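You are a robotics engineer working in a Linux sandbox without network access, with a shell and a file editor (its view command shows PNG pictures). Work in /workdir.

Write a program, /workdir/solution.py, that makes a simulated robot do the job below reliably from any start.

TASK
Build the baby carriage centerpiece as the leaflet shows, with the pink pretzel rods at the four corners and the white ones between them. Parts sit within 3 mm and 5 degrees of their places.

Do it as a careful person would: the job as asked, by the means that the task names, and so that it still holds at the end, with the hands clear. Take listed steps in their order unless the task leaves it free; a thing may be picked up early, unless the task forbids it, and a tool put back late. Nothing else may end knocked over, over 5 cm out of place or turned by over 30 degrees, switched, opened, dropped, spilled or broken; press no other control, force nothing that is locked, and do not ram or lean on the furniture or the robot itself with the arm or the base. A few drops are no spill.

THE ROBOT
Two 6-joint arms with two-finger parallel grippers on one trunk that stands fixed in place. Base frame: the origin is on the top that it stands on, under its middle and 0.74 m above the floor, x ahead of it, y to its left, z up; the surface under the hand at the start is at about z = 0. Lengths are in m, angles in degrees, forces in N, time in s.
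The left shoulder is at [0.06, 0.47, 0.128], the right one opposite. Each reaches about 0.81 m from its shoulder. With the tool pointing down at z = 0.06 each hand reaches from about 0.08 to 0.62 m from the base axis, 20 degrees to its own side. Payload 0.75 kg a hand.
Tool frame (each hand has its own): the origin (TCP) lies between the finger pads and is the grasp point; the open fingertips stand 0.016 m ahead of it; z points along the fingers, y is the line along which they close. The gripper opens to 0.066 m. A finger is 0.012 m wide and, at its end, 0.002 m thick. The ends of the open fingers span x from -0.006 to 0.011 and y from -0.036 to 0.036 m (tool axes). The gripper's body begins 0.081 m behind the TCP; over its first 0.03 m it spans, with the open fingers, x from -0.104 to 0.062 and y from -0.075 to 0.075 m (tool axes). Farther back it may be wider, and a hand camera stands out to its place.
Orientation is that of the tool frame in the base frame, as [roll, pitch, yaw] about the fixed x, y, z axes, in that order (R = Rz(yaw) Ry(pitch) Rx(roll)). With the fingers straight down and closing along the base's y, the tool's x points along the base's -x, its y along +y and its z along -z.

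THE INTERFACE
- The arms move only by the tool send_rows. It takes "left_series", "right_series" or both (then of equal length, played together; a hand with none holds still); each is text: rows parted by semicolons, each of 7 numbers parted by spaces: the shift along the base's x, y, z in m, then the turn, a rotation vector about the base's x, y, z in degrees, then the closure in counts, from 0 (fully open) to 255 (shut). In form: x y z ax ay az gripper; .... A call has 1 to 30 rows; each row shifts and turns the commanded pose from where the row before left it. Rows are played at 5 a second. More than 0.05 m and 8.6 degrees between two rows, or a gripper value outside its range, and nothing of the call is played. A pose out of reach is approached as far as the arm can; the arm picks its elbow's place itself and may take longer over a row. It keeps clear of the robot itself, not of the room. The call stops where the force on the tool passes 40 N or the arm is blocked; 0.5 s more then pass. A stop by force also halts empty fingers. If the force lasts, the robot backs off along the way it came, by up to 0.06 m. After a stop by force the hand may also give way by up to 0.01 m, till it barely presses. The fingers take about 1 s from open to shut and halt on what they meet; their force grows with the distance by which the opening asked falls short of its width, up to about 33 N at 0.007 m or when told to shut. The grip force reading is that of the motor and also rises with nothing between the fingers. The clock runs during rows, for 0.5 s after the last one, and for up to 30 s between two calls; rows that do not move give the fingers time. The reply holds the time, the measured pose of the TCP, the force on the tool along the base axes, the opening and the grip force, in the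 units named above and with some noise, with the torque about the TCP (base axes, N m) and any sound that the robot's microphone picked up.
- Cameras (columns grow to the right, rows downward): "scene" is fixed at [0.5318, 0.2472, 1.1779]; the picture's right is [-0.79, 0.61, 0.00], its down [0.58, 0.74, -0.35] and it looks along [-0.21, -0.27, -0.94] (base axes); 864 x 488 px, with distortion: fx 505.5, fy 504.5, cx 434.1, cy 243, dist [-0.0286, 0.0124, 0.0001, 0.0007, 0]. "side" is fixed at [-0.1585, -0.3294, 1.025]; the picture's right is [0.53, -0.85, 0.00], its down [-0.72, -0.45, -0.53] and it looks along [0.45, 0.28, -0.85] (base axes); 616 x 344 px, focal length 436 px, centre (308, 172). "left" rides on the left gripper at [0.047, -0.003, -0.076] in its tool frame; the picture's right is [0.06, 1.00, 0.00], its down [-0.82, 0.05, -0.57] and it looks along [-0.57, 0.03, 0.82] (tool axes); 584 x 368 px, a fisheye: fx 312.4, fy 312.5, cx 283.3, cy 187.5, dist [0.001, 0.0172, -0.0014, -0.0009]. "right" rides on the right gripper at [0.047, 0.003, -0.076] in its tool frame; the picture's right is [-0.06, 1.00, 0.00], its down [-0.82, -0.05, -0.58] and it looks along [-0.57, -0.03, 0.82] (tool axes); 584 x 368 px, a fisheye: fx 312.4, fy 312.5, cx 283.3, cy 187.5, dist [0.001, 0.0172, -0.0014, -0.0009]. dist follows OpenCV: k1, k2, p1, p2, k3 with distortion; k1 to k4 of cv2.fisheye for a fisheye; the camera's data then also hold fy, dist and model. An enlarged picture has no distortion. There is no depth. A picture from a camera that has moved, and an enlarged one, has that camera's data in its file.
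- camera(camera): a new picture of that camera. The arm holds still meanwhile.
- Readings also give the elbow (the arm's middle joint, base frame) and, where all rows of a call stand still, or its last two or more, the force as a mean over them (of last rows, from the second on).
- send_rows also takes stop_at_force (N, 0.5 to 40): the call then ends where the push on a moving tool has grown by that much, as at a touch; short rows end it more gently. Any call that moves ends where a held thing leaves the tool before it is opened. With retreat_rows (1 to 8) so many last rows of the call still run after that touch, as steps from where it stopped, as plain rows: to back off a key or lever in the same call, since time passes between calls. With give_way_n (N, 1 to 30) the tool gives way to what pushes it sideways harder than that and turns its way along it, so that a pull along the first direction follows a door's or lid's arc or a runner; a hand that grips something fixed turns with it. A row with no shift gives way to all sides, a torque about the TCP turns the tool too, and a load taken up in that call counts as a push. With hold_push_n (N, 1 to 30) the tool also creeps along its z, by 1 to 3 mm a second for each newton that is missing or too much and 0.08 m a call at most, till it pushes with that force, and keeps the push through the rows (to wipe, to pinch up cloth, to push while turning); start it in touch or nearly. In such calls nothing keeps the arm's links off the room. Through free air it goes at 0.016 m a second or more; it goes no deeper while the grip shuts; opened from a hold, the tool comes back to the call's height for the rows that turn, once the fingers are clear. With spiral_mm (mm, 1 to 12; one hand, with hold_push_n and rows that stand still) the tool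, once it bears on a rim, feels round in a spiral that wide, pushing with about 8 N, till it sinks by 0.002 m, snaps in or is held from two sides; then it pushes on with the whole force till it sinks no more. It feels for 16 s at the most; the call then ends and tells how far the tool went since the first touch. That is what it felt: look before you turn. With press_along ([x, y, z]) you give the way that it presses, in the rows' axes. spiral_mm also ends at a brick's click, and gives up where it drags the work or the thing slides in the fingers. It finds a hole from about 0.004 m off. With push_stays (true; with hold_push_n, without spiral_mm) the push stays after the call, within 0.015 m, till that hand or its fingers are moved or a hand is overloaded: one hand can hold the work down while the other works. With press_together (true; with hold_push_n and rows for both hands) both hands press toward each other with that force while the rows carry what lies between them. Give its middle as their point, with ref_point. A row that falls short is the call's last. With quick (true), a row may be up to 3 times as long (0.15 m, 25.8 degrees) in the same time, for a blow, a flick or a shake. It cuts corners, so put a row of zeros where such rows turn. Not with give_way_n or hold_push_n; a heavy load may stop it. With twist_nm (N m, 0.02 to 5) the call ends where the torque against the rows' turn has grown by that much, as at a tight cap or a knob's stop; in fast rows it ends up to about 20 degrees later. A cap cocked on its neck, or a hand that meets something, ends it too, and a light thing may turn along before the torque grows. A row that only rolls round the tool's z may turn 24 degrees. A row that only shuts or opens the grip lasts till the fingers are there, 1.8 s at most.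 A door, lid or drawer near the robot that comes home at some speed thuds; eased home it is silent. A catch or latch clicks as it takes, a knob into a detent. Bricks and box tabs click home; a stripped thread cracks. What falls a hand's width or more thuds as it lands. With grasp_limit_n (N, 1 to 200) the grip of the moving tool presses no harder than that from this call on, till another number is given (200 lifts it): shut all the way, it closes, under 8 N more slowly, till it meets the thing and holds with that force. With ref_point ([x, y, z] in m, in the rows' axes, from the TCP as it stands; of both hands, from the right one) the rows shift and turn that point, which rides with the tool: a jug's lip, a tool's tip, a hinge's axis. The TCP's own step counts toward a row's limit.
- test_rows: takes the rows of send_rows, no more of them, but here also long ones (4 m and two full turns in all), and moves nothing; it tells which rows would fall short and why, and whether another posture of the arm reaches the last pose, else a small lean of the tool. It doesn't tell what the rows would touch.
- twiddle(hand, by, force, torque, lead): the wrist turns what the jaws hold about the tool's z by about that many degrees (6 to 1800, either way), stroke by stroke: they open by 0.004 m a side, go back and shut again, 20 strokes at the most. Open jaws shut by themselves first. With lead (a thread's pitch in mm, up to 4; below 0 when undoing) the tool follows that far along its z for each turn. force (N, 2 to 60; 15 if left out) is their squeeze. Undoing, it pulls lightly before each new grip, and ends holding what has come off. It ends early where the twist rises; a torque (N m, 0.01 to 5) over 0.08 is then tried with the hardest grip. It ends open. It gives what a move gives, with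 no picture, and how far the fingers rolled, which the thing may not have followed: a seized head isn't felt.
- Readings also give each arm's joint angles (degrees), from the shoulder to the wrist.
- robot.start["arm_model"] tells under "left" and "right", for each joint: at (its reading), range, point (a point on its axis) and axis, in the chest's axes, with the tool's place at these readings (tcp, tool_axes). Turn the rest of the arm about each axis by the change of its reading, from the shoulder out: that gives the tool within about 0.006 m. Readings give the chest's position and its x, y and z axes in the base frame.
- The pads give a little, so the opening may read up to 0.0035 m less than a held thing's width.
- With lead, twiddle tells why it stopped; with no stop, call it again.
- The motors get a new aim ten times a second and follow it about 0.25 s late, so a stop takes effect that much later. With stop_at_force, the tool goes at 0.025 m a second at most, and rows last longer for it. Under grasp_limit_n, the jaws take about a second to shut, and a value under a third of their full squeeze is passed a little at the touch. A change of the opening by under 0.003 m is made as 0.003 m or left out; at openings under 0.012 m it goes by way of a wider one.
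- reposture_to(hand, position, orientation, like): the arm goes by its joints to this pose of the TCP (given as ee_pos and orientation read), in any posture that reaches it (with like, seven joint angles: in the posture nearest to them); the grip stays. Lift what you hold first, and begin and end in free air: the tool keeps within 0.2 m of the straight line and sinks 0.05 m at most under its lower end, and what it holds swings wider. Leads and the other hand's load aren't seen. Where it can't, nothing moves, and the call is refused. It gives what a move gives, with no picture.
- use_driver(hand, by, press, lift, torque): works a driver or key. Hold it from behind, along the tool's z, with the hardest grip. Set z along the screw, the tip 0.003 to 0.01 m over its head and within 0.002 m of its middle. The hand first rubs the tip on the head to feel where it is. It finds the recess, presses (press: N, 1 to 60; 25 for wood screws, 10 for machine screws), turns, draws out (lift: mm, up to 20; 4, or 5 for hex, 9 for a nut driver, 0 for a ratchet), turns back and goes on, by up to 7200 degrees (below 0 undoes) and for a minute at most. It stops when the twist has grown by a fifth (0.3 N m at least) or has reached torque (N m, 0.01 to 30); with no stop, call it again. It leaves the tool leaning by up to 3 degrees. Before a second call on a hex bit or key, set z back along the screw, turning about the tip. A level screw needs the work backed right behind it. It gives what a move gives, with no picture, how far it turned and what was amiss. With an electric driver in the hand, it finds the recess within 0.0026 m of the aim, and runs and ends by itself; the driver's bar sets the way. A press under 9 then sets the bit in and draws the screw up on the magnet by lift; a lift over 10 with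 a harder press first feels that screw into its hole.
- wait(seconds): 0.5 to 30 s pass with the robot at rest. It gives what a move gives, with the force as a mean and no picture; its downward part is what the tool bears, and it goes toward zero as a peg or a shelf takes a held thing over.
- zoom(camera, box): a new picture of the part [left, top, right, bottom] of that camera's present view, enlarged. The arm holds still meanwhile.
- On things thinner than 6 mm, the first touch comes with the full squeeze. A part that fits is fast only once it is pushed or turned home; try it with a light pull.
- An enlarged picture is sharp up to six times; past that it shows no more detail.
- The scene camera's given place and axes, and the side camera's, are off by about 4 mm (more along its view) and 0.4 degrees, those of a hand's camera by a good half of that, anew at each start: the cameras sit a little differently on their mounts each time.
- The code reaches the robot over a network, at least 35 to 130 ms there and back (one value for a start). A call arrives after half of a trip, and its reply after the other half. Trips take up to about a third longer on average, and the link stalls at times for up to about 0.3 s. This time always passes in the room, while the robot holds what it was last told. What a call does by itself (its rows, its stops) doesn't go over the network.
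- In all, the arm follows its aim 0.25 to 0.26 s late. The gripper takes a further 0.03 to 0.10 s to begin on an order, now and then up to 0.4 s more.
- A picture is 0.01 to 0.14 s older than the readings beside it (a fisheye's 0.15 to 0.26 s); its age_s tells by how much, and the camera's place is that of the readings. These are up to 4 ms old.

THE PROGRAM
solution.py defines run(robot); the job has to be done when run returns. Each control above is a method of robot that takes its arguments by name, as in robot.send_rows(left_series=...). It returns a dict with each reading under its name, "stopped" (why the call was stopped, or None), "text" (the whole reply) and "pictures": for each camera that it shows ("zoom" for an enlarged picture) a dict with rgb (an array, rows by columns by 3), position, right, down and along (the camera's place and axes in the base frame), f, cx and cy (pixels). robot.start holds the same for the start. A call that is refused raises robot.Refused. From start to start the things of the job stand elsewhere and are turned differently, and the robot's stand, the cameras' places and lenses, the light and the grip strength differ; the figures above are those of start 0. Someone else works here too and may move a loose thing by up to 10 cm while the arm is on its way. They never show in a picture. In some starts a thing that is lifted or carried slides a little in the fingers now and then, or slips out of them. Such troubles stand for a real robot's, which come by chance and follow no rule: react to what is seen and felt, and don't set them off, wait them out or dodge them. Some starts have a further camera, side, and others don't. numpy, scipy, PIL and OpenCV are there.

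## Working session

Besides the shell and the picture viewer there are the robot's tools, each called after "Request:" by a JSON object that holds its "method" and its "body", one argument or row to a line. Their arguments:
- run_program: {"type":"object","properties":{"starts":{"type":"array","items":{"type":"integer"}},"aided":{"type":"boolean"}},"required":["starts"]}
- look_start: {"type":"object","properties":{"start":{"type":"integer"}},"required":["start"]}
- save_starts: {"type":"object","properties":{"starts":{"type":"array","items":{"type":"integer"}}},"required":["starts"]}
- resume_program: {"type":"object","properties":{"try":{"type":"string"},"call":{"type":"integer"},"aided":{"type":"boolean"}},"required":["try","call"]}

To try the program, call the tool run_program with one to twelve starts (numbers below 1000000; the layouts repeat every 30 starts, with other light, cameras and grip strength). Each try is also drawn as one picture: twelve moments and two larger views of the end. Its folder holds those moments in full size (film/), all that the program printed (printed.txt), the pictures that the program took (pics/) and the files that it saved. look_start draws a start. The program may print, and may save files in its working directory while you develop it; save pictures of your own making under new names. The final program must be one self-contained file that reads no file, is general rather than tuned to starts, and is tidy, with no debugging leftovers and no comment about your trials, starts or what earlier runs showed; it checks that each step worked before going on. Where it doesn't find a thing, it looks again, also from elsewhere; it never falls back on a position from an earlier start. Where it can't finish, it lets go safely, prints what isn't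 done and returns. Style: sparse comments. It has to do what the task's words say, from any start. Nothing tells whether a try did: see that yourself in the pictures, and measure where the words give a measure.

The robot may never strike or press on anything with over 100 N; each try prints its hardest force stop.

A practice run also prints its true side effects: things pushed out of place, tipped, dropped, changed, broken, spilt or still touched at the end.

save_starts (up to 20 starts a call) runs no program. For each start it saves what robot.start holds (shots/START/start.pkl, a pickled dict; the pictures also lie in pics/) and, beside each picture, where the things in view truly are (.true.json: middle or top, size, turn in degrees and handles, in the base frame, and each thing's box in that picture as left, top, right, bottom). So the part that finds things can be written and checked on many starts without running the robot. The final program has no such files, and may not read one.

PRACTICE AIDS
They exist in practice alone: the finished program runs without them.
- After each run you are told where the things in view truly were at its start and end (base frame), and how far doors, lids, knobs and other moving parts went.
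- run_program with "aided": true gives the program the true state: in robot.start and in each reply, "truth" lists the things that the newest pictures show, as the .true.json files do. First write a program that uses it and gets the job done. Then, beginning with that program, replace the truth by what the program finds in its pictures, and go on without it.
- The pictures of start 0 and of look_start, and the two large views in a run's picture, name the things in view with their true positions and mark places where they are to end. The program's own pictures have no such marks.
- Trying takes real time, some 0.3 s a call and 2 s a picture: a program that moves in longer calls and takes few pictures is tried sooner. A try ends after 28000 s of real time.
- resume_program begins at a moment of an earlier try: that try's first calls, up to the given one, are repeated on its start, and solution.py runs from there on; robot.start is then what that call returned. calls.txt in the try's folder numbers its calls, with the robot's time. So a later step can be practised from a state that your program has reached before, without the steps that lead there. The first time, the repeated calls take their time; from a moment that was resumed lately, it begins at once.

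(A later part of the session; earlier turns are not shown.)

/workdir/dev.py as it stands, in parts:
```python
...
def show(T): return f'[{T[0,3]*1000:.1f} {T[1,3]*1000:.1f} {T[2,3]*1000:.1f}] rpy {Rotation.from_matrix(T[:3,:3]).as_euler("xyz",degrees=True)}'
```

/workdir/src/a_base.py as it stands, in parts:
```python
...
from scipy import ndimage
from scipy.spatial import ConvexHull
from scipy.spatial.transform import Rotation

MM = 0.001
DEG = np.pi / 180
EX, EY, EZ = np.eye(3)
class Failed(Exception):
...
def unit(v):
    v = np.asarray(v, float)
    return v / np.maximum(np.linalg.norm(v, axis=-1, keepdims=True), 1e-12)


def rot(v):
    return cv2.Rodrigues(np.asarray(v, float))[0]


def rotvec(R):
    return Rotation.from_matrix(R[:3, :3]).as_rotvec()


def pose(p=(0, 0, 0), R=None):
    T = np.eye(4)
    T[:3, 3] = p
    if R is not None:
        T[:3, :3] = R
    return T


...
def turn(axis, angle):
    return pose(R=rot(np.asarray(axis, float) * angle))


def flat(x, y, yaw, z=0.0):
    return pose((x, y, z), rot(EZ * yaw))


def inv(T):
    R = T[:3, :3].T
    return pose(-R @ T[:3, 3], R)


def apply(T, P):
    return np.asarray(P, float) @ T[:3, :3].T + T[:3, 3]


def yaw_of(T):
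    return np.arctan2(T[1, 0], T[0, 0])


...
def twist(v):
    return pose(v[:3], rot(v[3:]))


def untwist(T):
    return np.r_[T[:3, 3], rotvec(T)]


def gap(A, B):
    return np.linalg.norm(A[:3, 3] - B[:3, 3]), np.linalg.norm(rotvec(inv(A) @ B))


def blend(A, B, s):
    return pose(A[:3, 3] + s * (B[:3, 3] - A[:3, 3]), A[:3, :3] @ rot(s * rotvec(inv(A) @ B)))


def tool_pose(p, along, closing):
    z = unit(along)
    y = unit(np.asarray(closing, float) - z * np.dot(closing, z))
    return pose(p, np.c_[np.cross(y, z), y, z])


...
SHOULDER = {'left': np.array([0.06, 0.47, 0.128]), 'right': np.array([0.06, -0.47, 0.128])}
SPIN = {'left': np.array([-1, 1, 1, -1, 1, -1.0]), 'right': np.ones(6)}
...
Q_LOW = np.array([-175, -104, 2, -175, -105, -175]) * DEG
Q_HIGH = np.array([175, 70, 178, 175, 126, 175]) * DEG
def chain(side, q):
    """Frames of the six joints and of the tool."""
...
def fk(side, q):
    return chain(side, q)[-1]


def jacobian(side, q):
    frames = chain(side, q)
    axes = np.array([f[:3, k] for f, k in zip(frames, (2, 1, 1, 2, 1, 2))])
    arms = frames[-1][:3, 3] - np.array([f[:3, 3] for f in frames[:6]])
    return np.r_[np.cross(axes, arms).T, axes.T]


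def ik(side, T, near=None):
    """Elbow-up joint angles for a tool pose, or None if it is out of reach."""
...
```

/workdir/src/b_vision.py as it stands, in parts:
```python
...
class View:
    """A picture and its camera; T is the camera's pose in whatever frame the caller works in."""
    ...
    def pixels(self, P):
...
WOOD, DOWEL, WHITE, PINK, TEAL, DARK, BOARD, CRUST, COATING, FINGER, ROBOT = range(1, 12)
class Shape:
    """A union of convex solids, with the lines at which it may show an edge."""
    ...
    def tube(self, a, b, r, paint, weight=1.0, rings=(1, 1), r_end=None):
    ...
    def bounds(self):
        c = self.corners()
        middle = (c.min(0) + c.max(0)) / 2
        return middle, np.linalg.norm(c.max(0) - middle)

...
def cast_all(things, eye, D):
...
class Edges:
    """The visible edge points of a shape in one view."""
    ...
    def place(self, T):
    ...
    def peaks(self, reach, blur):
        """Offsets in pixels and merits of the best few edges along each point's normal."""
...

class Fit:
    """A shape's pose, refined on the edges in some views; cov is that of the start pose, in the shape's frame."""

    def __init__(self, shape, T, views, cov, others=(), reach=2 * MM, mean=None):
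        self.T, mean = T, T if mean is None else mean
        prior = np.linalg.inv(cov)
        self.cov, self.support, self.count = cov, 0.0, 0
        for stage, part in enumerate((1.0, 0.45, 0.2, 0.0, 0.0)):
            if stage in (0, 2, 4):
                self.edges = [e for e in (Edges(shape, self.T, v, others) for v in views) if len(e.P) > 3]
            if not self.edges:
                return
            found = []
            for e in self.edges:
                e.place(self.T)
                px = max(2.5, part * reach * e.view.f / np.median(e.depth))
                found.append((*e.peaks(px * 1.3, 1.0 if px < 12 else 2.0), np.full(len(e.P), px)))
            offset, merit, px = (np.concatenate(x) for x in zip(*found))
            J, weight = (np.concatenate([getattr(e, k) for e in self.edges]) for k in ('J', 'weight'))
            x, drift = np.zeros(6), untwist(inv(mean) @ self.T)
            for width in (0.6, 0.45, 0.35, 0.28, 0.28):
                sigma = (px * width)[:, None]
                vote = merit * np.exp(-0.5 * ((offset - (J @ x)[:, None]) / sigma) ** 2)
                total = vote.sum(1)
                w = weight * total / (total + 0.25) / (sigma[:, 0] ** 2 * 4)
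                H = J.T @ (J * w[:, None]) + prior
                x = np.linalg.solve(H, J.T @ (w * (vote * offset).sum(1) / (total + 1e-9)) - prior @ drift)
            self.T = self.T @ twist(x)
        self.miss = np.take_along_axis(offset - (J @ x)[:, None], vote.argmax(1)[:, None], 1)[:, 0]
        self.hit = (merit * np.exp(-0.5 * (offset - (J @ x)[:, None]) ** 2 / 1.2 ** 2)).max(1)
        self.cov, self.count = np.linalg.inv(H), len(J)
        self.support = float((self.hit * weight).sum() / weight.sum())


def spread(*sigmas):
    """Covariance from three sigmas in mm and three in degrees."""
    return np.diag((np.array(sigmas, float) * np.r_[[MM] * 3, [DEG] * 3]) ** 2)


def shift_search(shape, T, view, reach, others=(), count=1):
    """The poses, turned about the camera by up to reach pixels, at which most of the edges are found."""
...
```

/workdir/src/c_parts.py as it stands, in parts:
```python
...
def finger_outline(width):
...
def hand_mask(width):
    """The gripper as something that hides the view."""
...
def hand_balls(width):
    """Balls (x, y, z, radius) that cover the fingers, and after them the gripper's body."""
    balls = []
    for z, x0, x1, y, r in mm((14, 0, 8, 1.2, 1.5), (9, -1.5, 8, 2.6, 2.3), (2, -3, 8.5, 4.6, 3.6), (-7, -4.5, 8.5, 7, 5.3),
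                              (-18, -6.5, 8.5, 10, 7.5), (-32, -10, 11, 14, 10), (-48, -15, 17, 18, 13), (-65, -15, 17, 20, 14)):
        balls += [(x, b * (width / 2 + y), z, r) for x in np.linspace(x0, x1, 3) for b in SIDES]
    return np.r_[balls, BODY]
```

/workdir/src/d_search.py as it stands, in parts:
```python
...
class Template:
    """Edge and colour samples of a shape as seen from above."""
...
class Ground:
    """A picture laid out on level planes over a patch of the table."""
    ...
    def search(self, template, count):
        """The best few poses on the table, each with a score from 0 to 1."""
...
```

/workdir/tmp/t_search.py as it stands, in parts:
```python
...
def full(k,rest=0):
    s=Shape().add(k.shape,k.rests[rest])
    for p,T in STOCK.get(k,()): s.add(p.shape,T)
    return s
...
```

View /workdir/tmp/a.png

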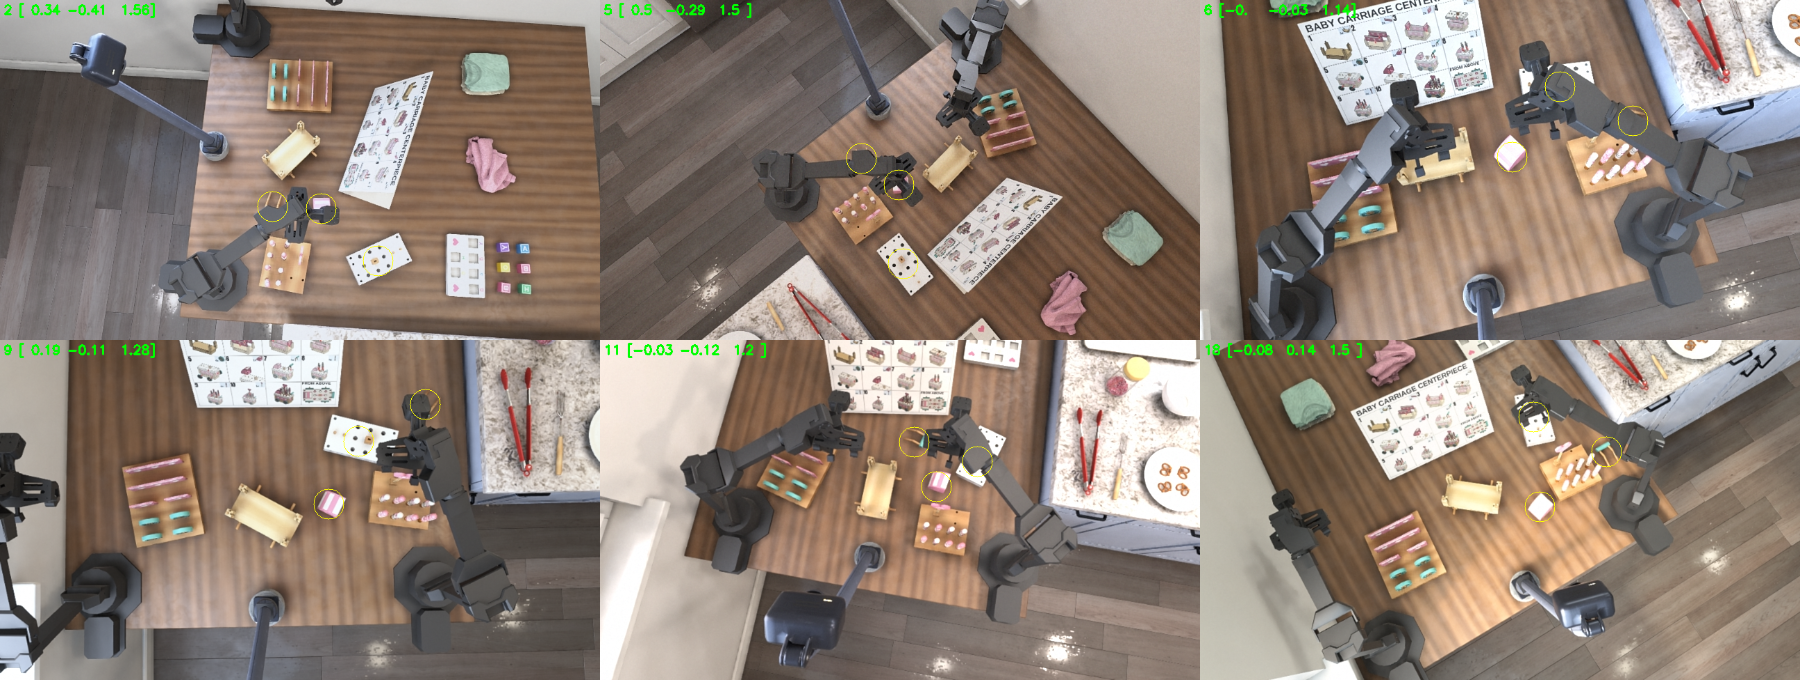

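```bash
cd /workdir && python3 - <<'EOF'
s=open('/workdir/src/b_vision.py').read()
i=s.index("class Fit:");j=s.index("def spread(")
s=s[:i]+'''class Fit:
    """A shape's pose, refined on the edges in some views; cov is that of the mean pose, in the shape's frame."""

    def __init__(self, shape, T, views, cov, others=(), reach=2 * MM, mean=None):
        self.T, mean = T, T if mean is None else mean
        prior = np.linalg.inv(cov)
        self.support, self.count = 0.0, 0
        for stage, part in enumerate((1.0, 0.45, 0.2, 0.0, 0.0)):
            if stage in (0, 2, 4):
                self.edges = [e for e in (Edges(shape, self.T, v, others) for v in views) if len(e.P) > 3]
            if not self.edges:
                return
            found = []
            for e in self.edges:
                e.place(self.T)
                scale = e.view.f / np.median(e.depth)
                px = np.clip(part * reach * scale, 2.5, 40)
                found.append((*e.peaks(px * 1.3, 1.0 if px < 12 else 2.0), np.full(len(e.P), px), e.view.f / e.depth))
            offset, merit, px, scale = (np.concatenate(x) for x in zip(*found))
            J, weight = (np.concatenate([getattr(e, k) for e in self.edges]) for k in ('J', 'weight'))
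            x, drift = np.zeros(6), untwist(inv(mean) @ self.T)
            for width in (0.6, 0.45, 0.35, 0.28, 0.28):
                sigma = (px * width)[:, None]
                vote = merit * np.exp(-0.5 * ((offset - (J @ x)[:, None]) / sigma) ** 2)
                total = vote.sum(1)
                trust, seen = weight * total / (total + 0.25), (vote * offset).sum(1) / (total + 1e-9)
                w = trust / (sigma[:, 0] ** 2 * 4)
                x = np.linalg.solve(J.T @ (J * w[:, None]) + prior, J.T @ (w * seen) - prior @ drift)
            self.T = self.T @ twist(x)
        self.hit = (merit * np.exp(-0.5 * (offset - (J @ x)[:, None]) ** 2 / 1.2 ** 2)).max(1)
        self.count, self.support = len(J), float(self.hit @ weight / weight.sum())
        # Neighbouring points share their errors, so all of them count as a few dozen only.
        w = trust / (0.4 ** 2 + (0.00012 * scale) ** 2) * 30 / (trust.sum() + 120)
        self.info = J.T @ (J * w[:, None])
        self.pull = J.T @ (w * (seen + J @ drift))


'''+s[j:]
open('/workdir/src/b_vision.py','w').write(s)
EOF
cat > src/e_belief.py <<'EOF'


# ---------------------------------------------------------------- one Kalman filter over all poses

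def adjoint(T):
    R = T[:3, :3]
    A = np.zeros((6, 6))
    A[:3, :3] = A[3:, 3:] = R
    A[:3, 3:] = np.cross(T[:3, 3], R.T).T
    return A


def moved_cov(cov, T):
    """A covariance given in the frame T, seen from the frame in which T is given."""
    return adjoint(T) @ cov @ adjoint(T).T


class Belief:
    def __init__(self):
        self.P, self.frames = np.zeros((0, 0)), []

    def grow(self, frame, cov):
        self.P = block_diag(self.P, cov)
        self.frames.append(frame)
        return slice(len(self.P) - len(cov), len(self.P))

    def link(self, a, b):
        """How the state's errors move frame b relative to frame a, in b's axes."""
        return adjoint(inv(b.T)) @ (b.sensitivity() - (a.sensitivity() if a else 0))

    def doubt(self, a, b):
        H = self.link(a, b)
        return H @ self.P @ H.T

    def observe(self, a, b, info, pull):
        """Takes in a measurement of b relative to a, given in information form about the present estimate."""
        def between():
            return inv(a.T) @ b.T if a else b.T

        H = self.link(a, b)
        PH = self.P @ H.T
        S = H @ PH
        gain = np.linalg.inv(np.eye(6) + info @ S)
        goal = between() @ twist(S @ gain @ pull)
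        step = PH @ gain @ pull
        for _ in range(3):
            for frame in self.frames:
                frame.correct(step[frame.at])
            step = PH @ np.linalg.solve(S + 1e-10 * np.eye(6), untwist(inv(between()) @ goal))
        self.P = self.P - PH @ gain @ info @ PH.T
        self.P = (self.P + self.P.T) / 2


class Frame:
    """A pose relative to a parent frame, with its share of the filter's state."""

    def __init__(self, belief, parent, local, cov):
        self.belief, self.parent, self.local = belief, parent, local
        self.at = belief.grow(self, cov)

    @property
    def T(self):
        return self.parent.T @ self.local if self.parent else self.local

    def sensitivity(self):
        S = self.parent.sensitivity() if self.parent else np.zeros((6, len(self.belief.P)))
        S[:, self.at] = adjoint(self.T)
        return S

    def correct(self, step):
        self.local = self.local @ twist(step)

    def loosen(self, cov):
        self.belief.P[self.at, self.at] += cov

    def reset(self, parent, local, cov):
        self.parent, self.local = parent, local
        self.belief.P[self.at] = self.belief.P[:, self.at] = 0
        self.loosen(cov)

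    def attach(self, parent):
        H, P = self.belief.link(parent, self), self.belief.P
        self.parent, self.local = parent, inv(parent.T) @ self.T if parent else self.T
        P[self.at] = H @ P
        P[:, self.at] = P @ H.T

    def rides_on(self, other):
        return self is other or bool(self.parent) and self.parent.rides_on(other)


class Thing(Frame):
    def __init__(self, belief, kind, parent, local, cov):
        super().__init__(belief, parent, local, cov)
        self.kind = kind
EOF
sed -i 's/^from scipy.spatial import ConvexHull/from scipy.linalg import block_diag\nfrom scipy.spatial import ConvexHull/' src/a_base.py
cat > src/f_arm.py <<'EOF'


# ---------------------------------------------------------------- the arms

def read_pose(reply, side):
    return pose(reply[side + '_ee_pos'], Rotation.from_euler('xyz', reply[side + '_orientation'], degrees=True).as_matrix())


def read_joints(reply, side):
    """Joint angles from the joint and the pose readings together, which is finer than either."""
    q = np.array(reply[side + '_joint angles'])[[0, 1, 3, 4, 5, 6]] * DEG * SPIN[side]
    T, F = read_pose(reply, side), fk(side, q)
    weight = np.r_[[1 / 5e-5] * 3, [1 / (0.05 * DEG)] * 9]
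    miss = np.r_[T[:3, 3] - F[:3, 3], rotvec(T[:3, :3] @ F[:3, :3].T), np.zeros(6)]
    return q + np.linalg.lstsq(np.r_[jacobian(side, q), np.eye(6)] * weight[:, None], miss * weight, rcond=None)[0]


def loads(side, q):
    """Rough gravity torques on the joints, in N m."""
    frames = chain(side, q)
    places = np.array([f[:3, 3] for f in frames])
    axes = np.array([f[:3, k] for f, k in zip(frames, (2, 1, 1, 2, 1, 2))])
    masses = [(1, 8.0, 0.3 * places[1] + 0.7 * places[2]), (2, 7.0, (places[2] + places[4]) / 2),
              (4, 7.0, 0.55 * places[4] + 0.45 * places[6])]
    return np.array([sum(w * axes[j] @ np.cross(c - places[j], -EZ) for last, w, c in masses if j <= last) for j in range(6)])


class Arm(Frame):
    """An arm. Its state is the offset of the true joint angles from those read; its frame is the true tool frame."""

    def __init__(self, robot, belief, side):
        self.robot, self.side, self.parent, self.belief = robot, side, None, belief
        self.at = belief.grow(self, np.diag((np.array([1, 1.5, 1.5, 2, 2.5, 2]) * DEG) ** 2))
        self.offset, self.q, self.held, self.closure = np.zeros(6), read_joints(robot.start, side), None, 0
        self.width = robot.start[side + '_gripper_width']
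        self.mount = inv(fk(side, self.q)) @ View(robot.start['pictures'][side]).T
        self.camera = Frame(belief, self, self.mount, spread(1.5, 1.5, 3, 0.25, 0.25, 0.25))
        self.command = self.aim = None
        self.way, self.trim = np.zeros(6), np.zeros((2, 6))

    @property
    def joints(self):
        return self.q + self.offset

    @property
    def T(self):
        return fk(self.side, self.joints)

    def sensitivity(self):
        J = jacobian(self.side, self.joints)
        S = np.zeros((6, len(self.belief.P)))
        S[:, self.at] = np.r_[J[:3] + np.cross(self.T[:3, 3], J[3:].T).T, J[3:]]
        return S

    def correct(self, step):
        self.offset = self.offset + step

    def note(self, q):
        travel = np.abs(q - self.q)
        self.loosen(np.diag((1.0 * DEG) ** 2 * (travel + 0.2 * travel.sum()) + (0.01 * DEG) ** 2))
        self.q = q

    def read(self, reply):
        self.note(read_joints(reply, self.side))
        self.width = reply[self.side + '_gripper_width']

    def lag(self, q):
        """How far each joint stays from its aim after moving down (row 0) and up (row 1)."""
        return np.zeros((2, 6)) + self.trim

    def resync(self):
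        """Gives the arm an absolute aim; rows only ever add to it."""
        T = fk(self.side, self.q - self.lag(self.q).mean(0))
        angles = np.round(Rotation.from_matrix(T[:3, :3]).as_euler('xyz', degrees=True), 1)
        self.command = pose(np.round(T[:3, 3], 4), Rotation.from_euler('xyz', angles, degrees=True).as_matrix())
        like = np.insert(self.q * SPIN[self.side], 2, 0) / DEG
        self.read(self.robot.reposture_to(hand=self.side, position=self.command[:3, 3].tolist(), orientation=angles.tolist(),
                                          like=like.round(1).tolist()))
        self.aim = ik(self.side, self.command, self.q)

    def rows_to(self, aim):
        goal, rows = fk(self.side, aim), []
        distance, angle = gap(self.command, goal)
        for left in range(int(max(distance / 0.048, angle / (8.3 * DEG))) + 1, 0, -1):
            T = blend(self.command, goal, 1 / left)
            step = np.round(T[:3, 3] - self.command[:3, 3], 4)
            spin = np.round(rotvec(T[:3, :3] @ self.command[:3, :3].T) / DEG, 1)
            self.command = pose(self.command[:3, 3] + step, rot(spin * DEG) @ self.command[:3, :3])
            rows.append(' '.join([f'{v:.4f}' for v in step] + [f'{v:.1f}' for v in spin] + [str(self.closure)]))
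        self.aim = ik(self.side, self.command, aim)
        return rows

    def send(self, rows, **options):
        for i in range(0, len(rows), 30):
            reply = self.robot.send_rows(**{self.side + '_series': ';'.join(rows[i:i + 30])}, **options)
            self.read(reply)
            if reply['stopped']:
                return reply['stopped']

    def follow(self, path):
        rows = []
        for q in path:
            rows += self.rows_to(q - self.offset)
        return self.send(rows + self.rows_to(self.aim))

    def grip(self, width, **options):
        self.closure = int(np.clip(round(255 * (1 - width / OPEN)), 0, 255))
        return self.send([f'0 0 0 0 0 0 {self.closure}'] * 2, **options)
EOF
cat > src/g_plan.py <<'EOF'


# ---------------------------------------------------------------- planning

FURNITURE = mm(((-50, 50), (-50, 50), (0, 60)), ((-32, 32), (-32, 32), (0, 1100)), ((-600, 1200), (700, 900), (0, 1500)),
               ((-600, 1200), (-900, -660), (0, 350)), ((-50, 170), (360, 580), (0, 25)), ((-50, 170), (-580, -360), (0, 25)),
               ((-10, 130), (400, 540), (0, 170)), ((-10, 130), (-540, -400), (0, 170)))


def posture_cost(q):
    if q is None or (q < Q_LOW + 4 * DEG).any() or (q > Q_HIGH - 4 * DEG).any() or q[2] < 40 * DEG or q[4] < 15 * DEG:
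        return np.inf
    d = q / DEG
    over = np.array([(56 - d[2]) / 10, (d[2] - 150) / 15, (30 - d[4]) / 12, (d[4] - 112) / 8, (abs(d[3]) - 70) / 60,
                     (abs(d[5]) - 150) / 20, (-45 - d[1]) / 30])
    return (np.maximum(over, 0) ** 2).sum()


def arm_balls(side, q, hand):
    """Balls over the whole arm; hand holds those that ride with the tool."""
    frames = chain(side, q)
    elbow, wrist = frames[2][:3, 3], frames[4][:3, 3]
    links = [np.r_[elbow + s * (wrist - elbow), 0.045] for s in (0, 0.2, 0.4, 0.6, 0.8)]
    return np.r_[np.c_[apply(frames[-1], hand[:, :3]), hand[:, 3]], links]


def carried(kind, in_hand):
    return np.c_[apply(in_hand, kind.points), np.zeros(len(kind.points))]


class Room:
    """Obstacles: the table, boxes for furniture and things, balls for another arm."""

    def __init__(self, things, balls=None):
        parts = [(FURNITURE, np.eye(4))] + [(kind.boxes, T) for kind, T in things]
        self.R = np.concatenate([[T[:3, :3]] * len(boxes) for boxes, T in parts])
        self.centre = np.concatenate([apply(T, boxes.mean(2)) for boxes, T in parts])
        self.half = np.concatenate([np.ptp(boxes, axis=2) / 2 for boxes, _ in parts])
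        self.extent = np.einsum('nij,nj->ni', np.abs(self.R), self.half)
        self.balls = balls

    def clearance(self, balls, enough=0.04, table=True):
        P, r = balls[:, :3], balls[:, 3]
        low, high = (P - r[:, None]).min(0) - enough, (P + r[:, None]).max(0) + enough
        least = min(enough, (P[:, 2] - r).min()) if table else enough
        near = ((self.centre + self.extent > low) & (self.centre - self.extent < high)).all(1)
        if near.any():
            d = np.abs((P - self.centre[near, None]) @ self.R[near]) - self.half[near, None]
            least = min(least, (np.sqrt((np.maximum(d, 0) ** 2).sum(2)) + np.minimum(d.max(2), 0) - r).min())
        if self.balls is not None:
            least = min(least, (cdist(P, self.balls[:, :3]) - r[:, None] - self.balls[:, 3]).min())
        return least


def joint_line(side, a, b, step=0.02):
    """Postures from a (left out) to b, about one step of the hand apart."""
    sweep = np.abs(b - a) @ (0.45, 0.45, 0.35, 0.2, 0.2, 0.15)
    return [a + s * (b - a) for s in np.linspace(0, 1, int(sweep / step) + 2)[1:]]


def tool_line(side, q, goal, step=0.01):
    """Postures along the straight line to a tool pose, or None if it leaves the arm's reach."""
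    start, path = fk(side, q), [q]
    distance, angle = gap(start, goal)
    for s in np.linspace(0, 1, int(max(distance, angle * 0.15) / step) + 2)[1:]:
        q = ik(side, blend(start, goal, s), path[-1])
        if q is None or (q < Q_LOW).any() or (q > Q_HIGH).any() or q[2] < 28 * DEG:
            return None
        path.append(q)
    return path[1:]


def route(side, start, goal, hand, room, margin=0.022):
    """Corners of a free path in joint space; near its ends it may be as tight as they are."""
    def free(q):
        return room.clearance(arm_balls(side, q, hand))

    ends = [(q, free(q) - 0.002) for q in (start, goal)]

    def passable(a, b):
        line = joint_line(side, a, b, 0.015)
        for i in sorted(range(len(line)), key=lambda i: (i % 8 != 3, i % 2)):
            need = min([margin] + [least + 0.08 * np.abs(line[i] - q).max() for q, least in ends])
            if free(line[i]) < need:
                return False
        return True

    rng, paths = np.random.default_rng(0), [[]]
    for k in range(700):
        back, fold, pitch, swing = rng.uniform((0, -35, -25, -25), (50, 30, 25, 25)) * DEG * rng.uniform(0.15, 1)
        lift = np.array([swing * (k % 3 == 0), -back, fold, 0, back - fold + pitch * (k % 4 == 0), 0])
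        shares = [(rng.uniform(),), (0, 1), np.sort(rng.uniform(size=2)), (0, 0.5, 1)][k % 7 % 4]
        vias = [start + s * (goal - start) + lift * (1.5 if s == 0.5 else 1) for s in shares]
        for q in vias:
            q[4] = np.clip(q[4], 20 * DEG, 120 * DEG)
        if all(posture_cost(q) < np.inf for q in vias):
            paths.append(vias)
    paths.sort(key=lambda vias: np.linalg.norm(np.diff([start, *vias, goal], axis=0) * (1, 1, 1, 0.4, 0.4, 0.2), axis=1).sum())
    for vias in paths:
        corners = [start, *vias, goal]
        if all(free(q) > margin for q in vias) and all(passable(a, b) for a, b in zip(corners, corners[1:])):
            return corners
    return None


def viewpoints(side, mount, focus, distances, heights=(20, 35, 50, 65, 80)):
    """Postures, with their costs, from which the hand camera has the focus in the free part of its picture."""
    sight = unit((-0.3, 0, 1))
    base = tool_pose(mount[:3, 3], sight, EY)
    for distance in distances:
        for height in np.array(heights) * DEG:
            for bearing in np.arange(0, 360, 15) * DEG:
                out = np.r_[np.cos(height) * np.array([np.cos(bearing), np.sin(bearing)]), np.sin(height)]
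                eye = tool_pose(focus + distance * out, -out, np.cross(EZ, out))
                for roll in np.array([0, 180, 60, -60, 120, -120]) * DEG:
                    q = ik(side, eye @ turn(EZ, roll) @ inv(base))
                    if posture_cost(q) < 3:
                        yield posture_cost(q), q, eye[:3, 3]
EOF
sed -i 's/^from scipy.spatial.transform/from scipy.spatial.distance import cdist\nfrom scipy.spatial.transform/' src/a_base.py
cat > src/h_world.py <<'EOF'


# ---------------------------------------------------------------- looking

ON_TABLE = spread(8, 8, 0.1, 0.03, 0.03, 5)
PARKED = np.array([[0, -48, 128, 0, 90, 0], [-45, -48, 128, 0, 90, 0], [55, -40, 120, 0, 90, 0]]) * DEG


def trace(*words):
    pass


class World:
    """The robot, the things around it and what is known of their poses."""

    def __init__(self, robot):
        self.robot, self.belief, self.things, self.templates = robot, Belief(), [], {}
        self.arms = {side: Arm(robot, self.belief, side) for side in SHOULDER}
        self.cameras = {side: arm.camera for side, arm in self.arms.items()}
        self.lenses = {name: View(pic) for name, pic in robot.start['pictures'].items()}
        self.fixed = [name for name in ('scene', 'side') if name in self.lenses]
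        for name in self.fixed:
            self.cameras[name] = Frame(self.belief, None, self.lenses[name].T, spread(4, 4, 7, 0.4, 0.4, 0.4))

    def other(self, arm):
        return next(a for a in self.arms.values() if a is not arm)

    def add(self, kind, parent, local, cov):
        self.things.append(Thing(self.belief, kind, parent, local, cov))
        return self.things[-1]

    def all_of(self, *kinds):
        return [t for t in self.things if t.kind in kinds]

    def masks(self, arm, q=None):
        frames = chain(arm.side, arm.joints if q is None else q)
        links = Shape()
        for a, b, r in ((1, 2, 0.06), (2, 4, 0.042)):
            links.tube(frames[a][:3, 3], frames[b][:3, 3], r, ROBOT, weight=0)
        return [(hand_mask(arm.width), frames[-1]), (links, np.eye(4))]

    def scenery(self, but=()):
        return ([(t.kind.shape, t.T) for t in self.things if t not in but]
                + [m for arm in self.arms.values() for m in self.masks(arm)])

    def hand(self, arm, width=None):
        balls = hand_balls(arm.width if width is None else width)
        return np.r_[balls, carried(arm.held.kind, arm.held.local)] if arm.held else balls

    def room(self, arm, but=(), alone=False):
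        other = self.other(arm)
        balls = arm_balls(other.side, other.joints, self.hand(other)) + (0, 0, 0, 0.02)
        return Room([(t.kind, t.T) for t in self.things if t not in but and t is not arm.held], None if alone else balls)

    def travel(self, arm, goal):
        corners = route(arm.side, arm.joints, goal, self.hand(arm), self.room(arm))
        if corners is None:
            raise Failed(f'no free way for the {arm.side} arm')
        step = 0.04 if arm.held else 0.055
        arm.follow([q for a, b in zip(corners, corners[1:]) for q in joint_line(arm.side, a, b, step)])

    def park(self, arm, choice=0):
        goal = PARKED[choice] * np.r_[-np.sign(SHOULDER[arm.side][1]), np.ones(5)]
        if np.abs(arm.joints - goal).max() > 6 * DEG:
            self.travel(arm, goal)

    def picture(self, name, points=None, margin=0.0):
        """A whole picture, or one enlarged to the given points."""
        lens = self.lenses[name]
        lens.T = self.cameras[name].T
        if points is None:
            view = View(self.robot.camera(camera=name)['pictures'][name])
        else:
            uv = np.clip(lens.pixels(points), 0, lens.size)
            middle = (uv.min(0) + uv.max(0)) / 2
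            size = np.ptp(uv, axis=0) + 2 * margin * lens.f / np.linalg.norm(points.mean(0) - lens.T[:3, 3])
            shape = np.ones(2) if name in self.arms else lens.size / lens.size[0]
            size = shape * np.clip((size / shape).max(), lens.size[0] / 6, (lens.size / shape).min())
            corner = np.clip(middle - size / 2, 0, lens.size - size)
            view = View(self.robot.zoom(camera=name, box=np.r_[corner, corner + size].astype(int).tolist())['pictures']['zoom'])
        if name in self.arms:
            arm = self.arms[name]
            arm.note(ik(name, view.T @ inv(arm.mount), arm.q))
        view.name, view.T = name, self.cameras[name].T
        return view

    def fit(self, view, thing, extra=0.0, with_load=False):
        """The best fit of a thing near where it is believed to be; extra is a covariance to search in addition."""
        camera = self.cameras[view.name]
        view.T, T = camera.T, thing.T
        load = [t for t in self.things if t is not thing and t.rides_on(thing)] if with_load else []
        shape, others = thing.kind.shape, self.scenery([thing] + load)
        if load:
            shape = Shape().add(shape)
            for t in load:
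                shape.add(t.kind.shape, inv(T) @ t.T, 0.6)
        cov = 2 * self.belief.doubt(camera, thing) + spread(0.15, 0.15, 0.15, 0.1, 0.1, 0.1) + extra
        e = Edges(shape, T, view, others, step=12)
        if len(e.P) < 4:
            return None
        blur = np.percentile(np.sqrt(np.einsum('ij,jk,ik->i', e.J, cov, e.J)), 85) * 2
        metres = np.median(e.depth) / view.f
        starts = [T] + (shift_search(shape, T, view, min(blur * 1.2, 150), others, 3) if blur > 12 else [])
        reach = min(blur, max(12, blur * 0.4)) * metres
        best = max((Fit(shape, start, [view], cov, others, reach, T) for start in starts), key=lambda f: f.support * f.count ** 0.2)
        trace('fit', view, thing, best, shape, others, blur)
        return best if best.count >= 10 else None

    def see(self, view, thing, least=0.4, extra=None, with_load=False):
        """Fits a thing and takes the result in; None if it is hardly in view, else whether it was there."""
        fit = self.fit(view, thing, 0.0 if extra is None else extra, with_load)
        if fit is None:
            return None
        if fit.support >= least:
            if extra is not None:
                thing.loosen(extra)
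            self.belief.observe(self.cameras[view.name], thing, fit.info, fit.pull)
        return fit.support >= least

    def calibrate_mount(self, arm):
        view = self.lenses[arm.side]
        view.T = arm.camera.T
        shape, cov = finger_outline(arm.width), 2 * self.belief.doubt(arm.camera, arm)
        fit = max((Fit(shape, T, [view], cov, (), 3 * MM, arm.T) for T in shift_search(shape, arm.T, view, 24, (), 4)),
                  key=lambda f: f.support)
        if fit.support > 0.4:
            self.belief.observe(arm.camera, arm, fit.info, fit.pull)

    def whole(self, kind):
        """A thing's shape with all that stands on it."""
        shape = Shape().add(kind.shape)
        known = self.all_of(kind) if kind in (CHASSIS, *STOCK) else []
        for base in known:
            for t in self.things:
                if t is not base and t.rides_on(base):
                    shape.add(t.kind.shape, inv(base.T) @ t.T)
        for part, T in () if known else STOCK.get(kind, ()):
            shape.add(part.shape, T)
        return shape

    def locate(self, kind, ground, but=()):
        """Searches for a kind of thing on the table and checks the likely places in enlarged pictures."""
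        shape, name, likely = self.whole(kind), ground.view.name, []
        for rest in kind.rests:
            template = Template(Shape().add(shape, rest))
            likely += [(score, T, rest) for score, T in ground.search(template, 8)]
        taken = [t for t in self.things if t not in but and not t.parent and t.kind is not LEAFLET]
        room = Room([(t.kind, t.T) for t in taken])
        likely = [c for c in sorted(likely, key=lambda c: -c[0])
                  if room.clearance(np.r_[apply(c[1] @ c[2], kind.middle) * (1, 1, 0) + (0, 0, 0.012), 0][None], table=False) > 0]
        others, best = self.scenery(but), (0.0, None)
        for _ in range(4):
            if not likely or best[0] > 0.6:
                break
            T = likely[0][1] @ likely[0][2]
            view = self.picture(name, apply(T, shape.corners()), 0.025)
            here = [c for c in likely if np.linalg.norm(apply(c[1] @ c[2], kind.middle) - apply(T, kind.middle)) < 0.04]
            likely = [c for c in likely if not any(c is h for h in here)]
            for _, T, rest in here[:4]:
                cov = moved_cov(spread(4, 4, 5, 0.6, 0.6, 4), inv(rest))
                fit = Fit(shape, T @ rest, [view], cov, others, 5 * MM)
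                fit = Fit(shape, fit.T, [view], cov, others, 2.5 * MM)
                trace('locate', view, kind, fit, shape, others, 0)
                if fit.count > 25 and fit.support > best[0]:
                    best = fit.support, (fit, rest, view)
        return best

    def settle_on_table(self, thing, fit, rest, view):
        level = fit.T @ inv(rest)
        thing.reset(None, fit.T, np.eye(6) * 0.02 ** 2)
        self.see(view, thing, 0.2, with_load=True)
        level = thing.T @ inv(rest)
        miss = untwist(inv(thing.T) @ flat(level[0, 3], level[1, 3], yaw_of(level)) @ rest)
        loose = 0.1 if thing.kind in (CHASSIS, DECK, HOOD, *STOCK) else 1.0
        info = np.linalg.inv(moved_cov(spread(1e3, 1e3, loose, loose, loose, 1e3), inv(rest)))
        self.belief.observe(None, thing, info, info @ miss)

    def survey(self):
        missing = [CHASSIS, PANEL_RACK, ROD_RACK, DECK, LEAFLET, HOOD, HANDLE]
        for choice in range(len(PARKED)):
            for arm in self.arms.values():
                self.park(arm, choice)
            for name in self.fixed:
                ground = Ground(self.picture(name), (0, -0.62), (0.78, 0.55))
                for kind in list(missing):
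                    support, found = self.locate(kind, ground)
                    trace('survey', name, kind.name, round(support, 2))
                    if support > 0.5:
                        thing = self.add(kind, None, found[0].T, ON_TABLE)
                        for part, T in STOCK.get(kind, ()):
                            self.add(part, thing, T, spread(0.6, 0.6, 0.3, 2, 2, 1))
                        self.settle_on_table(thing, *found)
                        missing.remove(kind)
                if not missing:
                    return
        raise Failed('not found: ' + ', '.join(kind.name for kind in missing))
EOF
cat > tmp/devhead.py <<'EOF'


# ================= development only
import pickle, time, os
LOG = []
class Spy:
    def __init__(s, robot): s.robot, s.start, s.Refused, s.n, s.clock = robot, robot.start, robot.Refused, 0, 0
    def __getattr__(s, name):
        def call(**kw):
            s.n += 1
            r = getattr(s.robot, name)(**kw)
            s.clock = r.get('clock', s.clock)
            LOG.append(('call', s.n, name, kw, {k: v for k, v in r.items() if k != 'pictures'}))
            if r.get('stopped'): print(s.n, 'STOPPED', r['stopped'], '|', r['text'][:300])
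            return r
        return call
SPY = [None]; WORLD = [None]
def trace(what, *a):
    n = SPY[0].n
    if what in ('fit', 'locate'):
        view, thing, fit, shape, others, blur = a
        w = WORLD[0]
        LOG.append((what, n, dict(cam=view.name, camT=view.T.copy(), kind=getattr(thing, 'kind', thing).name, idx=w.things.index(thing) if what == 'fit' else -1,
            prior=thing.T.copy() if what == 'fit' else None, T=fit.T, support=fit.support, count=fit.count, blur=blur, info=getattr(fit, 'info', None), pull=getattr(fit, 'pull', None),
            things=[(t.kind.name, t.T.astype(np.float32)) for t in w.things],
            arms={k: (x.q.copy(), x.offset.copy(), x.width, x.camera.local.copy()) for k, x in w.arms.items()})))
    elif what == 'log':
        LOG.append((a[0], n, a[1:]))
    else:
        with np.printoptions(precision=2, suppress=True, linewidth=200):
            print(n, f'{SPY[0].clock:.0f}s', what, *[round(x, 2) if isinstance(x, float) else x for x in a])
_init = World.__init__
def _init2(self, robot):
    WORLD[0] = self; _init(self, robot)
World.__init__ = _init2
_read = Arm.read
def _read2(self, reply):
    before = self.q.copy(); _read(self, reply)
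    LOG.append(('arm', SPY[0].n, self.side, before, self.q.copy(), None if self.aim is None else self.aim.copy(), self.held.kind.name if self.held else None))
Arm.read = _read2
def run(robot):
    SPY[0] = Spy(robot); t0 = time.time()
    try: main(SPY[0])
    finally:
        pickle.dump(LOG, open('log.pkl', 'wb')); print(f'real {time.time()-t0:.0f}s cpu {time.process_time():.0f}s calls {SPY[0].n}')
EOF
cat > build.sh <<'EOF'
#!/bin/bash
# ./build.sh [experiment file]: dev build; ./build.sh final: clean build
cd /workdir
if [ "$1" = final ]; then python3 finalize.py; else cat src/*.py tmp/devhead.py $1 > solution.py; fi
python3 -c "import ast;ast.parse(open('/workdir/solution.py').read())" && wc -l solution.py
EOF
chmod +x build.sh
cat > tmp/x_cal.py <<'EOF'
def main(robot):
    w = World(robot); rng = np.random.default_rng(1)
    for arm in w.arms.values():
        w.calibrate_mount(arm); arm.resync()
    w.survey()
    for side, kinds in (('right', [DECK, ROD_RACK, CHASSIS, HOOD, HANDLE, ROD_RACK, CHASSIS] * 3), ('left', [CHASSIS, PANEL_RACK] * 9)):
        arm = w.arms[side]
        for kind in kinds:
            thing = w.all_of(kind)[0]; room = w.room(arm); shape = w.whole(kind)
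            focus = apply(thing.T, shape.bounds[0])
            c = list(viewpoints(side, arm.mount, focus, [rng.uniform(0.2, 0.32)])); rng.shuffle(c)
            for cost, q, eye in c:
                if room.clearance(arm_balls(side, q, w.hand(arm))) < 0.039 or abs(q[3]) > 1.6: continue
                t, _, _ = cast_all([(x.kind.shape, x.T) for x in w.things if not x.rides_on(thing)], eye, unit(focus - eye)[None])
                if t[0] < np.linalg.norm(focus - eye): continue
                try: w.travel(arm, q); break
                except Failed: pass
            else:
                continue
            v = w.picture(side); out = []
            big = sorted([t for t in w.things if not t.parent and t.kind in (CHASSIS, DECK, ROD_RACK, PANEL_RACK)], key=lambda t: np.linalg.norm(t.T[:3, 3] - focus))
            for t in big[:3]:
                out.append(w.see(v, t, with_load=True))
            v = w.picture(side, apply(thing.T, shape.corners()), 0.01)
            out.append(w.see(v, thing, with_load=True))
            trace('cal', side, kind.name, out, arm.offset / DEG)
            for k in range(2):
                arm.follow([arm.aim + arm.offset + rng.choice([-1, 1], 6) * np.array([0.9, 2.6, 1.8, 1.5, 1.5, 1.5]) * DEG * (np.array([1, -1, 1, 1, 1, 1]) ** 0)])
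        w.park(arm)
EOF
./build.sh tmp/x_cal.py
cat > tmp/fake.py <<'EOF'
from dev import *
import time
class Fake:
    class Refused(Exception): pass
    def __init__(s,n): s.start=pickle.load(open(f'shots/{n}/start.pkl','rb'))
w=World(Fake(0))
for a in w.arms.values():
    w.calibrate_mount(a);print(show(inv(a.mount)@a.camera.local))
    print(show(fk(a.side,PARKED[0])));t=time.time();print(route(a.side,a.joints,PARKED[0],w.hand(a),w.room(a)) is not None,time.time()-t)
    t=time.time();print(len(list(viewpoints(a.side,a.mount,np.array([.3,0,.05]),[.25]))),time.time()-t, loads(a.side,a.q))
EOF
./py tmp/fake.py
```

```text
1412 solution.py
[0.0 2.9 4.4] rpy [-0.04  0.07 -0.11]
[207.0 470.0 228.3] rpy [180.  10. 180.]
True 0.04726767539978027
290 0.04110383987426758 [ 0.    2.14  2.99 -0.   -0.    0.  ]
[-1.3 -1.0 -1.6] rpy [ 0.05 -0.09 -0.07]
[207.0 -470.0 228.3] rpy [180.  10. 180.]
True 0.052024126052856445
290 0.03917288780212402 [ 0.    3.39  2.98 -0.   -0.    0.  ]
```

```bash
cd /workdir && sed -i 's/^PARKED = .*/PARKED = np.array([[-15, -55, 118, 0, 105, 0], [60, -50, 115, 0, 105, 0], [20, -20, 70, 0, 100, 0]]) * DEG/' src/h_world.py && ./build.sh tmp/x_cal.py
```

```text
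1412 solution.py
```

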